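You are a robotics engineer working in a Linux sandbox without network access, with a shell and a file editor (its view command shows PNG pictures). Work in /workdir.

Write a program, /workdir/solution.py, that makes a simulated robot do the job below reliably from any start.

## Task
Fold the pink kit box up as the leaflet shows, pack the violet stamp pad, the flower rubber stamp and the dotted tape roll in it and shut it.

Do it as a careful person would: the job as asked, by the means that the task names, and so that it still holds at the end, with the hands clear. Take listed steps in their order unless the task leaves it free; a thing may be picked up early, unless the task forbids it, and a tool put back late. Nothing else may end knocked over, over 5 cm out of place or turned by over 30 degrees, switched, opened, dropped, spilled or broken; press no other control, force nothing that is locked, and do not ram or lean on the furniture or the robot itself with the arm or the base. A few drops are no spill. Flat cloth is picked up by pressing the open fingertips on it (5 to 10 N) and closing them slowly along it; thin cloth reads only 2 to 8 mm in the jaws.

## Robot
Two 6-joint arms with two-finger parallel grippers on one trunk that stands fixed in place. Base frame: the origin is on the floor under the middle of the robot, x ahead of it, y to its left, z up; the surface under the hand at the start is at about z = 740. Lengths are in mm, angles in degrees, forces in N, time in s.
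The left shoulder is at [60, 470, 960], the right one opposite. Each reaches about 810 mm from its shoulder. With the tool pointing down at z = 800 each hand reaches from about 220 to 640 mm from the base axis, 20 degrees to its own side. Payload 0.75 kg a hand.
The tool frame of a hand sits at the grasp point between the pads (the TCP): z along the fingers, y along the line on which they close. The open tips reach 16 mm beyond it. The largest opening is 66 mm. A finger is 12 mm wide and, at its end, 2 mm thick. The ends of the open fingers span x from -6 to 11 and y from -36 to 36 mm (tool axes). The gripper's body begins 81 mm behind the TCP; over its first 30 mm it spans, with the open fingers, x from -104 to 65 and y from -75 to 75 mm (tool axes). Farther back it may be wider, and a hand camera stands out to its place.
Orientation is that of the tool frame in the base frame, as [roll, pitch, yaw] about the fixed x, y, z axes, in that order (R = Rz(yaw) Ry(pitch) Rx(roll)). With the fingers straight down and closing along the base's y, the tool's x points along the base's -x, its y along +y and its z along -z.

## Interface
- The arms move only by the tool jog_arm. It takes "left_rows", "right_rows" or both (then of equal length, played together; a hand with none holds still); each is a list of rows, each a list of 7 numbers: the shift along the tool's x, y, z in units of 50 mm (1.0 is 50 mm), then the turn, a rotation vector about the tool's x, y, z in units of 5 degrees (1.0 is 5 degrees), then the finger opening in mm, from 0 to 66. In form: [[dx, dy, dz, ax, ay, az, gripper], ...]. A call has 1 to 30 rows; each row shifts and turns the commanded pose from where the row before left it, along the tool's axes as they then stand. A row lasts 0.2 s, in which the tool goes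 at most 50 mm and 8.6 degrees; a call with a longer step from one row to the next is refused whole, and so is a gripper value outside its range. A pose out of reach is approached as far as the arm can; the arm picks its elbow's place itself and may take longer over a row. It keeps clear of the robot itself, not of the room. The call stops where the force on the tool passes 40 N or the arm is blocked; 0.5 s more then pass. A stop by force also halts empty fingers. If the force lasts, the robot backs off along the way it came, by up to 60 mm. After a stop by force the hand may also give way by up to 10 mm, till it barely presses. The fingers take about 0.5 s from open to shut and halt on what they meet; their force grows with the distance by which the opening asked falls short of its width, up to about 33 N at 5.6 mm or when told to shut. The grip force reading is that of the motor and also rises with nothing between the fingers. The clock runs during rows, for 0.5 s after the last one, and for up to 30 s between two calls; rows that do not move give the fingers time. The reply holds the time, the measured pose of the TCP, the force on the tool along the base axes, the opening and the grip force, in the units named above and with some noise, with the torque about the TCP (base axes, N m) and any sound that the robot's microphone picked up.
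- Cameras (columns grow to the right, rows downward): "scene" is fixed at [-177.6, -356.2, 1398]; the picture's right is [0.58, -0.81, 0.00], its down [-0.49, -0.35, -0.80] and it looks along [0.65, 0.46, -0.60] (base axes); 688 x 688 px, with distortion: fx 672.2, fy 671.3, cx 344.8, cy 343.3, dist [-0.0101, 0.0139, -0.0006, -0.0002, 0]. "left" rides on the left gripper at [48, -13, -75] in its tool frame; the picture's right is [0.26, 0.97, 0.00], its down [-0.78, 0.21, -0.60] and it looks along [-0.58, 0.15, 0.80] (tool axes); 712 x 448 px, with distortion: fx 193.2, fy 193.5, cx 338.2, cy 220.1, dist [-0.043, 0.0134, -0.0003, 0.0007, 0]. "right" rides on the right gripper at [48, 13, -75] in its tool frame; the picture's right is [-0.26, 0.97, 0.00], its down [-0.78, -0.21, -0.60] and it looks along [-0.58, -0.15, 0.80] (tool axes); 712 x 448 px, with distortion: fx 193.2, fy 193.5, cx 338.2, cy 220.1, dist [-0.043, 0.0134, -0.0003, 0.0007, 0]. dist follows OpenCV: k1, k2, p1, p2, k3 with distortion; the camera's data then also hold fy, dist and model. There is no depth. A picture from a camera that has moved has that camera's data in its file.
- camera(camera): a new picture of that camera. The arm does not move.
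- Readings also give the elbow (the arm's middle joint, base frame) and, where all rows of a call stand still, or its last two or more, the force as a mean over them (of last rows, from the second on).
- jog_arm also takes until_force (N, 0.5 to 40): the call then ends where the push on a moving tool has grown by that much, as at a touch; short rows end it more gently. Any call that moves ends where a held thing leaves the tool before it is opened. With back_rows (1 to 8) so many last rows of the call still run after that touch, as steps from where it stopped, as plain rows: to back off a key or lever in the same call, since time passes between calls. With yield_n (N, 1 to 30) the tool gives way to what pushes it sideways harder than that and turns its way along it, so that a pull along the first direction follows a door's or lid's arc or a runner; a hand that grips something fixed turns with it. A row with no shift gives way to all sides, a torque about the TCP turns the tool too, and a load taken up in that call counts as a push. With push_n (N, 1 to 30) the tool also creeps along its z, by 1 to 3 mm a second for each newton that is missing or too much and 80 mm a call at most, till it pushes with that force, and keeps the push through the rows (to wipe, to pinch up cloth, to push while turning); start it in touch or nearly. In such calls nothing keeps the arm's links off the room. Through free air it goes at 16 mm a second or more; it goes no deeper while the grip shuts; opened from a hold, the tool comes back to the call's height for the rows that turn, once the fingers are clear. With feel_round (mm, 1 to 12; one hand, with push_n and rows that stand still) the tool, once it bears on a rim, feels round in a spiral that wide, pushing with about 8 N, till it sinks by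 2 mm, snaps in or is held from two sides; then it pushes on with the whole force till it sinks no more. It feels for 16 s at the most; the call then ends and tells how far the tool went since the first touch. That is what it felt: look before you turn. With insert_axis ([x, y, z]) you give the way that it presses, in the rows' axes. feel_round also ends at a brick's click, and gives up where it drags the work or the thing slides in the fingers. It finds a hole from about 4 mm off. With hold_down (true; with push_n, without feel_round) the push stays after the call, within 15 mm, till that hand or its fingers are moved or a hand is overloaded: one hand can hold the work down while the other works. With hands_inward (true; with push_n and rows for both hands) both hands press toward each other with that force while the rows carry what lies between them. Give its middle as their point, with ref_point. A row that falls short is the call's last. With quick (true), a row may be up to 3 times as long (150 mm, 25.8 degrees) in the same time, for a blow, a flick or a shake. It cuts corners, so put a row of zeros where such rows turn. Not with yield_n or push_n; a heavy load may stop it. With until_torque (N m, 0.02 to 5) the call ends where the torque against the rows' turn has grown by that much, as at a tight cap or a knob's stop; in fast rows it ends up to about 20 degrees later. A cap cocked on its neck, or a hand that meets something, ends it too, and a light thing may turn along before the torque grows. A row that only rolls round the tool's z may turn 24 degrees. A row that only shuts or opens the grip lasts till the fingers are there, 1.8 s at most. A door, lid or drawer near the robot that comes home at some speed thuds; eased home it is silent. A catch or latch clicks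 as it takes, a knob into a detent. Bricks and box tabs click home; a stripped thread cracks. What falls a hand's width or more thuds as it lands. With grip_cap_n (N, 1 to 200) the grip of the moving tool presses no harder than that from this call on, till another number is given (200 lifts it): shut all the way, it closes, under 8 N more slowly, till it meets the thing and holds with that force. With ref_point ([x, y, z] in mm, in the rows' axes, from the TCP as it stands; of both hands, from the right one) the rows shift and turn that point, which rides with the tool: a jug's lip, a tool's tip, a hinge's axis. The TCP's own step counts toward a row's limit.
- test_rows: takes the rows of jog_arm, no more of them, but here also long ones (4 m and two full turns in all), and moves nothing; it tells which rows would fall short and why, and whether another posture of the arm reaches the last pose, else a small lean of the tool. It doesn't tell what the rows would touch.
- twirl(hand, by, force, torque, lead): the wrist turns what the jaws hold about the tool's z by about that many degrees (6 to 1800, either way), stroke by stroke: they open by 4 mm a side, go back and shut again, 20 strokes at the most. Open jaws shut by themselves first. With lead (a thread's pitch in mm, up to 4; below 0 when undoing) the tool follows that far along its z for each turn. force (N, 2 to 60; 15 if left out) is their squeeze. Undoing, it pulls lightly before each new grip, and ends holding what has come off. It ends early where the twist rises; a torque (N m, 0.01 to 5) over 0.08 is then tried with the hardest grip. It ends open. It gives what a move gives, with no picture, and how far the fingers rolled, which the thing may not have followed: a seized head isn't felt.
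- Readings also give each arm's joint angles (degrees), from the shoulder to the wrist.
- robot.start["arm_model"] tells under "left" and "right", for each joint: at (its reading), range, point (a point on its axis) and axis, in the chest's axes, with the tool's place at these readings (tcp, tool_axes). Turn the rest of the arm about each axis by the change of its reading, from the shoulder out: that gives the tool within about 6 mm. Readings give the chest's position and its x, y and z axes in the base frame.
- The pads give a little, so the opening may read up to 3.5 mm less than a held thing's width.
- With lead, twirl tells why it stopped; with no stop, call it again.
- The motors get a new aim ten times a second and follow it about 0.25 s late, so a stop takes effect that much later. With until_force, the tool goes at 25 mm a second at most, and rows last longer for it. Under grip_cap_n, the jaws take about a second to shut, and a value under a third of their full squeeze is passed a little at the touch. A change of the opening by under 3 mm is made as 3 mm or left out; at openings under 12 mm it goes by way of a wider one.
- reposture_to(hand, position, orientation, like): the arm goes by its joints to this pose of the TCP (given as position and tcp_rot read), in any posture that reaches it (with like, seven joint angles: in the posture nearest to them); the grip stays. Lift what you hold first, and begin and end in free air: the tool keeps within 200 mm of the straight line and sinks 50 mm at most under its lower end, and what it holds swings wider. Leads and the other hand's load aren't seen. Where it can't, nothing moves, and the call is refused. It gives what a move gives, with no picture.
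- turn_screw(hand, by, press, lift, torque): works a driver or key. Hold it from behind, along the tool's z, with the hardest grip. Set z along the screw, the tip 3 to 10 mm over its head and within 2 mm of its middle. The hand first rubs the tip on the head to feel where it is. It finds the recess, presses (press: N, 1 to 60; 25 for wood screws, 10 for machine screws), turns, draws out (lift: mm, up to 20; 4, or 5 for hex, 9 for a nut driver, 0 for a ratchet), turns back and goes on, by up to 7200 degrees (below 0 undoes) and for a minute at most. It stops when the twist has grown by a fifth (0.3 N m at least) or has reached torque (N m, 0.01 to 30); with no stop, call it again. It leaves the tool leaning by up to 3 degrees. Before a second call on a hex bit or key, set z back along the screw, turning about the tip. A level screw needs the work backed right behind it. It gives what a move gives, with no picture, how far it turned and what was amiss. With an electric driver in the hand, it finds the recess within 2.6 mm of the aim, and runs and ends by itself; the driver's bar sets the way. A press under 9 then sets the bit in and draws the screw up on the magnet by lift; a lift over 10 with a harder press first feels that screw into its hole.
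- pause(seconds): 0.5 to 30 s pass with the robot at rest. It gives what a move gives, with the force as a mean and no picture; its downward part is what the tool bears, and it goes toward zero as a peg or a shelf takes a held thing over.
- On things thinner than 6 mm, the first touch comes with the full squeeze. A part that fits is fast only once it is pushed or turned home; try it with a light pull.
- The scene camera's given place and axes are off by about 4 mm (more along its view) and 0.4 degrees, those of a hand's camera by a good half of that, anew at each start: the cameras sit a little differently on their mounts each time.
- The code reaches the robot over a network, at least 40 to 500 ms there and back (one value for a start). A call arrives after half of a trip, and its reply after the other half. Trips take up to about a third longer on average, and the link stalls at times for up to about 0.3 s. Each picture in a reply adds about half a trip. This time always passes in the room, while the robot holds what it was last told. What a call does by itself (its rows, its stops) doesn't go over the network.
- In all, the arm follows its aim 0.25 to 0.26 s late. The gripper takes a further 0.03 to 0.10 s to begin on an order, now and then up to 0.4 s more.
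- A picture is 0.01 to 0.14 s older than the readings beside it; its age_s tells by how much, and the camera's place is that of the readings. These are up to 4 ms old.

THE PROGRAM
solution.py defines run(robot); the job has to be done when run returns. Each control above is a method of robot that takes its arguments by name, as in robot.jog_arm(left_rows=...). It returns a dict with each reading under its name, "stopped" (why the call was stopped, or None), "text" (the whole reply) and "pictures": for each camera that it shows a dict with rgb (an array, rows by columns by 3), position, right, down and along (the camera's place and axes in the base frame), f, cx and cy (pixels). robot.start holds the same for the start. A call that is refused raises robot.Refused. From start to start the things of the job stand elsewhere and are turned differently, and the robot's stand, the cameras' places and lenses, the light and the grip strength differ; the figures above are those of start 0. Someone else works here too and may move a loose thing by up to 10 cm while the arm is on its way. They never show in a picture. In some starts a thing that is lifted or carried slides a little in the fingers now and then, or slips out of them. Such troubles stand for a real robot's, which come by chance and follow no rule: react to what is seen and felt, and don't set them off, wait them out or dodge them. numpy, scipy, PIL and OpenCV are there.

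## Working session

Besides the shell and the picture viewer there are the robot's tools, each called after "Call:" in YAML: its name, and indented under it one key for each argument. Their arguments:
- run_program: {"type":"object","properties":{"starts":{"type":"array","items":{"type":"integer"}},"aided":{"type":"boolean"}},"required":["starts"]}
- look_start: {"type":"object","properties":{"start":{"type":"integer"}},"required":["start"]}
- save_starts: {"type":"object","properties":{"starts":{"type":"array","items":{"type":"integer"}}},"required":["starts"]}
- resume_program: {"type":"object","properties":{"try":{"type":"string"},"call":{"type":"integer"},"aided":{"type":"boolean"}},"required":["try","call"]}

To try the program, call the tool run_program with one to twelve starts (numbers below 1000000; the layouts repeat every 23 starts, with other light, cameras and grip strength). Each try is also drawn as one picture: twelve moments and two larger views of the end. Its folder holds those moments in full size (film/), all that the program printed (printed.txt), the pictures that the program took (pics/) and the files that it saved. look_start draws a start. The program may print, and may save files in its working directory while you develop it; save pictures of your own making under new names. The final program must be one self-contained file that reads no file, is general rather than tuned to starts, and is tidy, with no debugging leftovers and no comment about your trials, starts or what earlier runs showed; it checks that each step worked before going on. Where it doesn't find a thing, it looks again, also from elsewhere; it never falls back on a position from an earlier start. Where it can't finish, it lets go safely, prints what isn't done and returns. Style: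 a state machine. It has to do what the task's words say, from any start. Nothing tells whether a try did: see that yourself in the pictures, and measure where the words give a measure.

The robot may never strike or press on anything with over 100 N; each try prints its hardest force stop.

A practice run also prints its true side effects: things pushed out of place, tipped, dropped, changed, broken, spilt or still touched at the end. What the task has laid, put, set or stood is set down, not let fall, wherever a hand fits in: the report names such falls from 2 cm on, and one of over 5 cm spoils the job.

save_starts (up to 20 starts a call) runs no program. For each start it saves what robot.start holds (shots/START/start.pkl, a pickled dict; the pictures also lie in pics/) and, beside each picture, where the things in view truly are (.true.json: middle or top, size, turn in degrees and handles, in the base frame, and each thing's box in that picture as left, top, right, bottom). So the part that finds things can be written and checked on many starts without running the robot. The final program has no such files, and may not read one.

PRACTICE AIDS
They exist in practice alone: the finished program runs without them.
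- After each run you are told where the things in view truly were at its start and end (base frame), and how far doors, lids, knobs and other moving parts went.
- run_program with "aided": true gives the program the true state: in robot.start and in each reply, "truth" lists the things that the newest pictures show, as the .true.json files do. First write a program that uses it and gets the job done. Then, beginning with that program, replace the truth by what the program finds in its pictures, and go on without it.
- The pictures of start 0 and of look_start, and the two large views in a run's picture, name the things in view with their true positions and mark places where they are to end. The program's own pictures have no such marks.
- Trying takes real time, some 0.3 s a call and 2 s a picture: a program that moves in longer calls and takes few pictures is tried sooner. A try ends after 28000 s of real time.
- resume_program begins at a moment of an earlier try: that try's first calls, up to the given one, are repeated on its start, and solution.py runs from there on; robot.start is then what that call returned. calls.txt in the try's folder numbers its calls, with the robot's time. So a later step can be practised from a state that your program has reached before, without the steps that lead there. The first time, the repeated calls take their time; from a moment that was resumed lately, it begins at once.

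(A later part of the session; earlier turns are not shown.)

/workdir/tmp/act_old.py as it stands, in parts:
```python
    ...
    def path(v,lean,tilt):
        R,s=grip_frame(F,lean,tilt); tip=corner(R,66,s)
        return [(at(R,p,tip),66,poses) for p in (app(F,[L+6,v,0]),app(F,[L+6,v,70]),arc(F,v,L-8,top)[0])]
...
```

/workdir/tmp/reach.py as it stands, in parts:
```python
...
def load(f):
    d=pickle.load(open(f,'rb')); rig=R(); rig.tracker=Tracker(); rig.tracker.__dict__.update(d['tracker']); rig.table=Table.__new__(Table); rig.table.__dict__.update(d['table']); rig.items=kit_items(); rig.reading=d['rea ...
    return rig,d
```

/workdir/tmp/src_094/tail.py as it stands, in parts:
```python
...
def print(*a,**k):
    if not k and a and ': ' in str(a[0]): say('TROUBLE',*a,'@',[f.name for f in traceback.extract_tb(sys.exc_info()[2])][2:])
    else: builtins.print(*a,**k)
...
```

```bash
cd /workdir && ls runs/094_start136/film && python3 - <<'EOF'
import json,glob,os,numpy as np,cv2
tiles=[]
for run in sorted(glob.glob('runs/094_*')):
    fs=sorted(glob.glob(run+'/pics/*_right.json'),key=lambda f:int(os.path.basename(f).split('_')[0]))
    best=None
    for f in fs[-14:]:
        d=json.load(open(f)); im=cv2.imread(f[:-5]+'.png')
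        c=im[120:400,190:490].astype(int); violet=((c[...,0]-c[...,1]>35)&(c[...,0]>c[...,2]+8)).sum()
        if d['position'][2]>940 and violet>150: best=(f,im)
    f,im=best; t=cv2.resize(im[90:400,160:520],(400,344),interpolation=cv2.INTER_CUBIC)
    cv2.putText(t,run[-3:]+' '+os.path.basename(f)[:-5],(4,16),0,.5,(0,255,255),1); tiles.append(t)
cv2.imwrite('tmp/packed.png',np.vstack([np.hstack(tiles[i:i+4]) for i in (0,4,8)]))
tiles=[]
for run in sorted(glob.glob('runs/094_*')):
    im=cv2.imread(run+'/film.png'); t=cv2.resize(im[600:1000,120:520],(400,400)); cv2.putText(t,run[-3:],(4,18),0,.6,(0,0,255),2); tiles.append(t)
cv2.imwrite('tmp/ends.png',np.vstack([np.hstack(tiles[i:i+4]) for i in (0,4,8)]))
EOF
cat runs/094_*/printed.txt | sort | uniq -c
```

```text
00_0s.png
01_58s.png
02_100s.png
03_165s.png
04_263s.png
05_384s.png
06_602s.png
07_808s.png
08_1014s.png
09_1278s.png
10_1575s.png
11_1903s.png
     12 The box is folded, packed and shut.
      1 fold the front: the inner wall is blocked
      1 place the blank: the rubber stamp is not in the fingers
      1 place the blank: the stamp pad is not in the fingersTraceback (most recent call last):
  File "<stdin>", line 10, in <module>
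TypeError: cannot unpack non-iterable NoneType object
```

View /workdir/tmp/packed.png

```text
The path /workdir/tmp/packed.png does not exist. Please provide a valid path.
```

```bash
cd /workdir && python3 - <<'EOF'
import json,glob,os,numpy as np,cv2
tiles=[]
for run in sorted(glob.glob('runs/094_*')):
    fs=sorted(glob.glob(run+'/pics/*_right.json'),key=lambda f:int(os.path.basename(f).split('_')[0]))
    P=[(f,json.load(open(f))) for f in fs[-22:]]
    if run.endswith('136'): print([(os.path.basename(f)[:-11],[round(x) for x in d['position']]) for f,d in P])
    f=[f for f,d in P if 965<d['position'][2]<1000][-1]
    im=cv2.imread(f[:-5]+'.png'); t=cv2.resize(im[:300,170:530],(400,333),interpolation=cv2.INTER_CUBIC)
    cv2.putText(t,run[-3:]+' '+os.path.basename(f)[:-5],(4,16),0,.5,(0,255,255),1); tiles.append(t)
cv2.imwrite('tmp/packed.png',np.vstack([np.hstack(tiles[i:i+4]) for i in (0,4,8)]))
tiles=[]
for run in sorted(glob.glob('runs/094_*')):
    f=sorted(glob.glob(run+'/film/*.png'))[-1]; im=cv2.imread(f); t=cv2.resize(im[:,:688] if im.shape[1]>=688 else im,(400,400),interpolation=cv2.INTER_AREA); cv2.putText(t,run[-3:],(4,18),0,.6,(0,0,255),2); tiles.append(t)
print(im.shape)
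cv2.imwrite('tmp/ends.png',np.vstack([np.hstack(tiles[i:i+4]) for i in (0,4,8)]))
EOF
```

```text
[('507', [359, -92, 973]), ('509', [352, -187, 978]), ('511', [358, -76, 977]), ('513', [352, -172, 977]), ('532', [345, -72, 853]), ('713', [405, -52, 985]), ('716', [501, -273, 1032]), ('719', [531, -311, 903]), ('733', [402, -57, 985]), ('736', [534, -382, 1032]), ('739', [563, -413, 906]), ('756', [401, -57, 986]), ('759', [446, -362, 1032]), ('762', [466, -359, 904]), ('777', [402, -56, 986]), ('780', [317, -71, 1026]), ('782', [240, -72, 1036]), ('785', [343, -189, 893]), ('819', [429, -55, 1039]), ('821', [234, -70, 1037]), ('824', [219, -133, 920]), ('828', [526, -106, 918])]
(400, 640, 3)
```

View /workdir/tmp/packed.png

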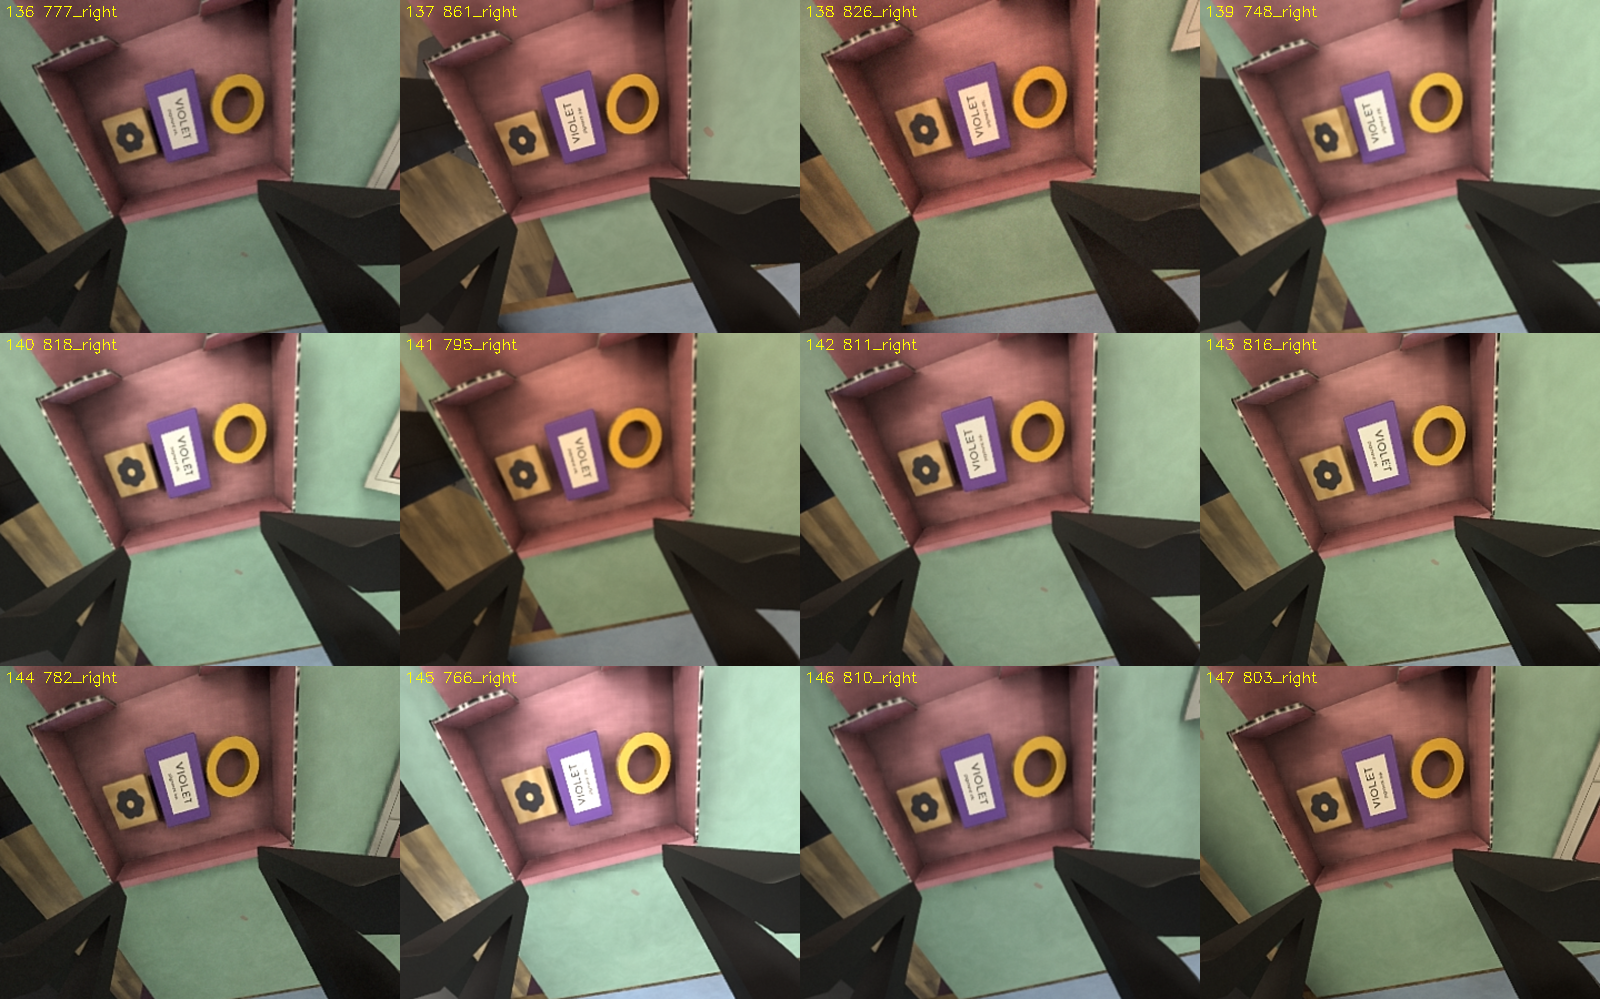

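View /workdir/tmp/ends.png

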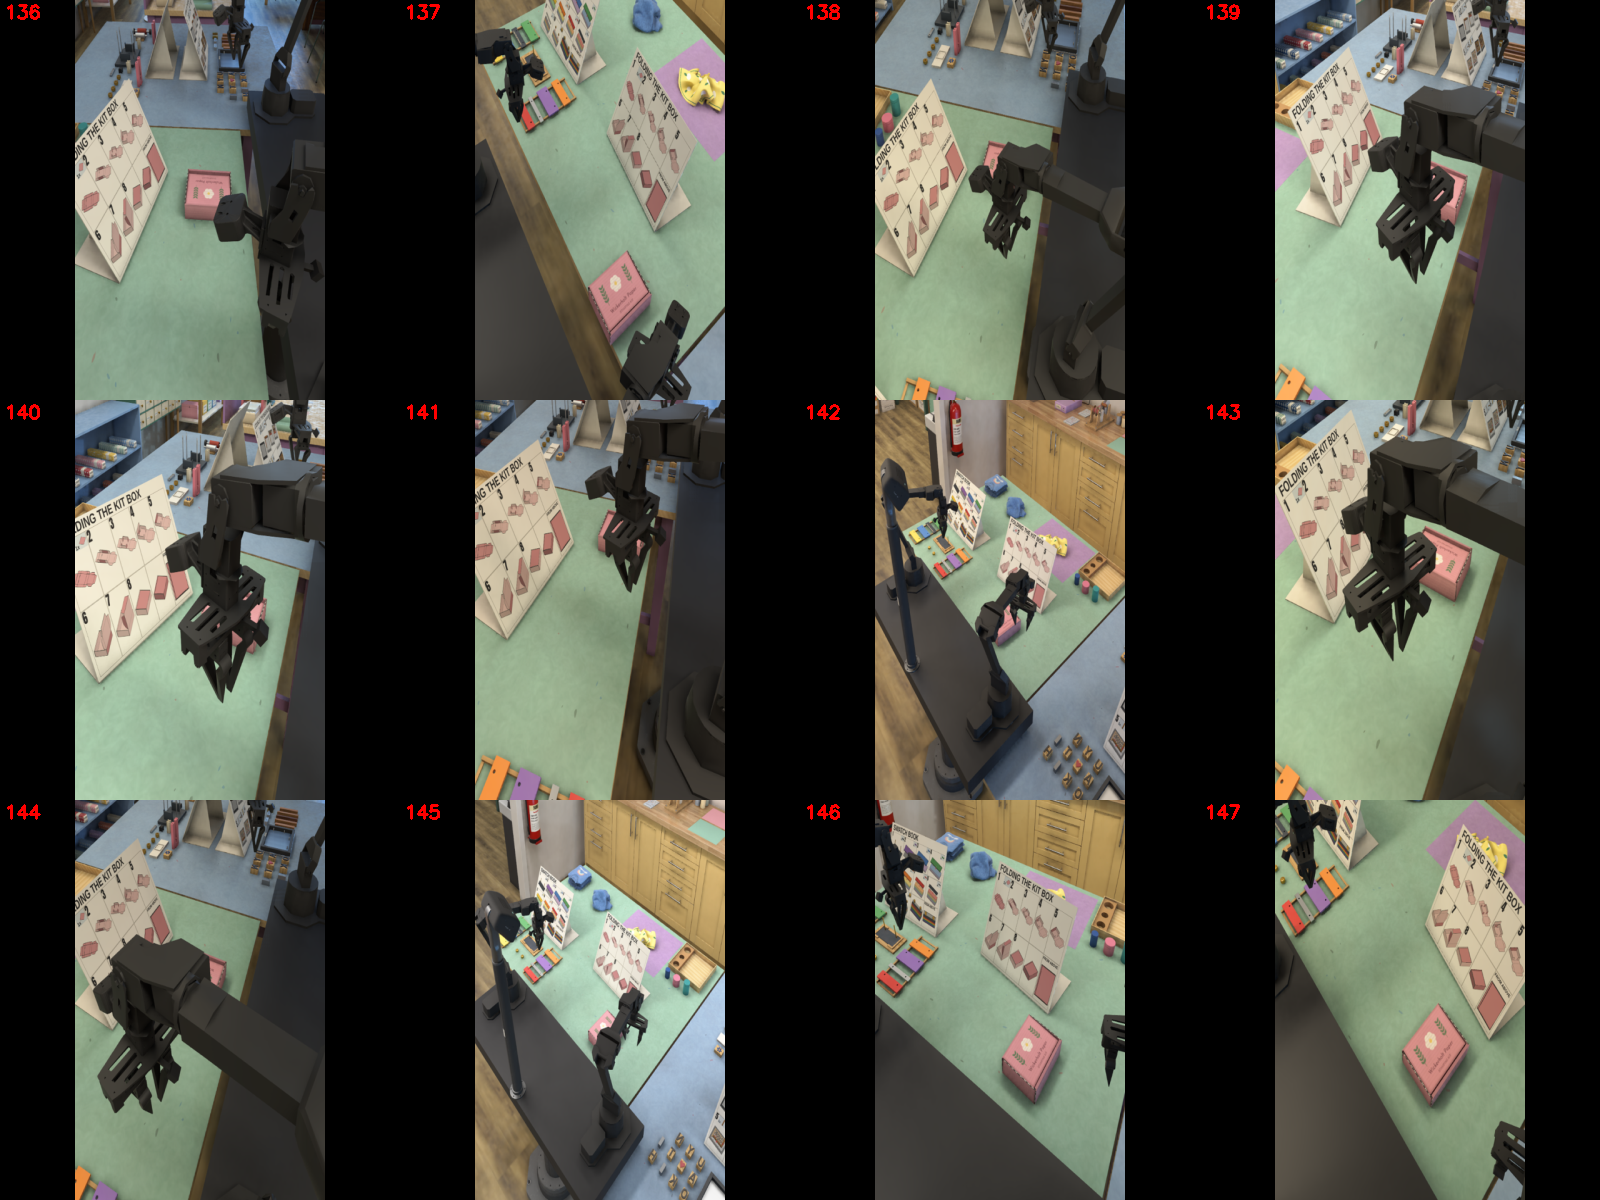

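```bash
cd /workdir && cmp solution.py tmp/solution_094.py && echo same && python3 -m py_compile solution.py && wc -l solution.py && grep -nE "truth|open\(|imwrite|\.save\(|pickle" solution.py | head
```

```text
same
2153 solution.py
```

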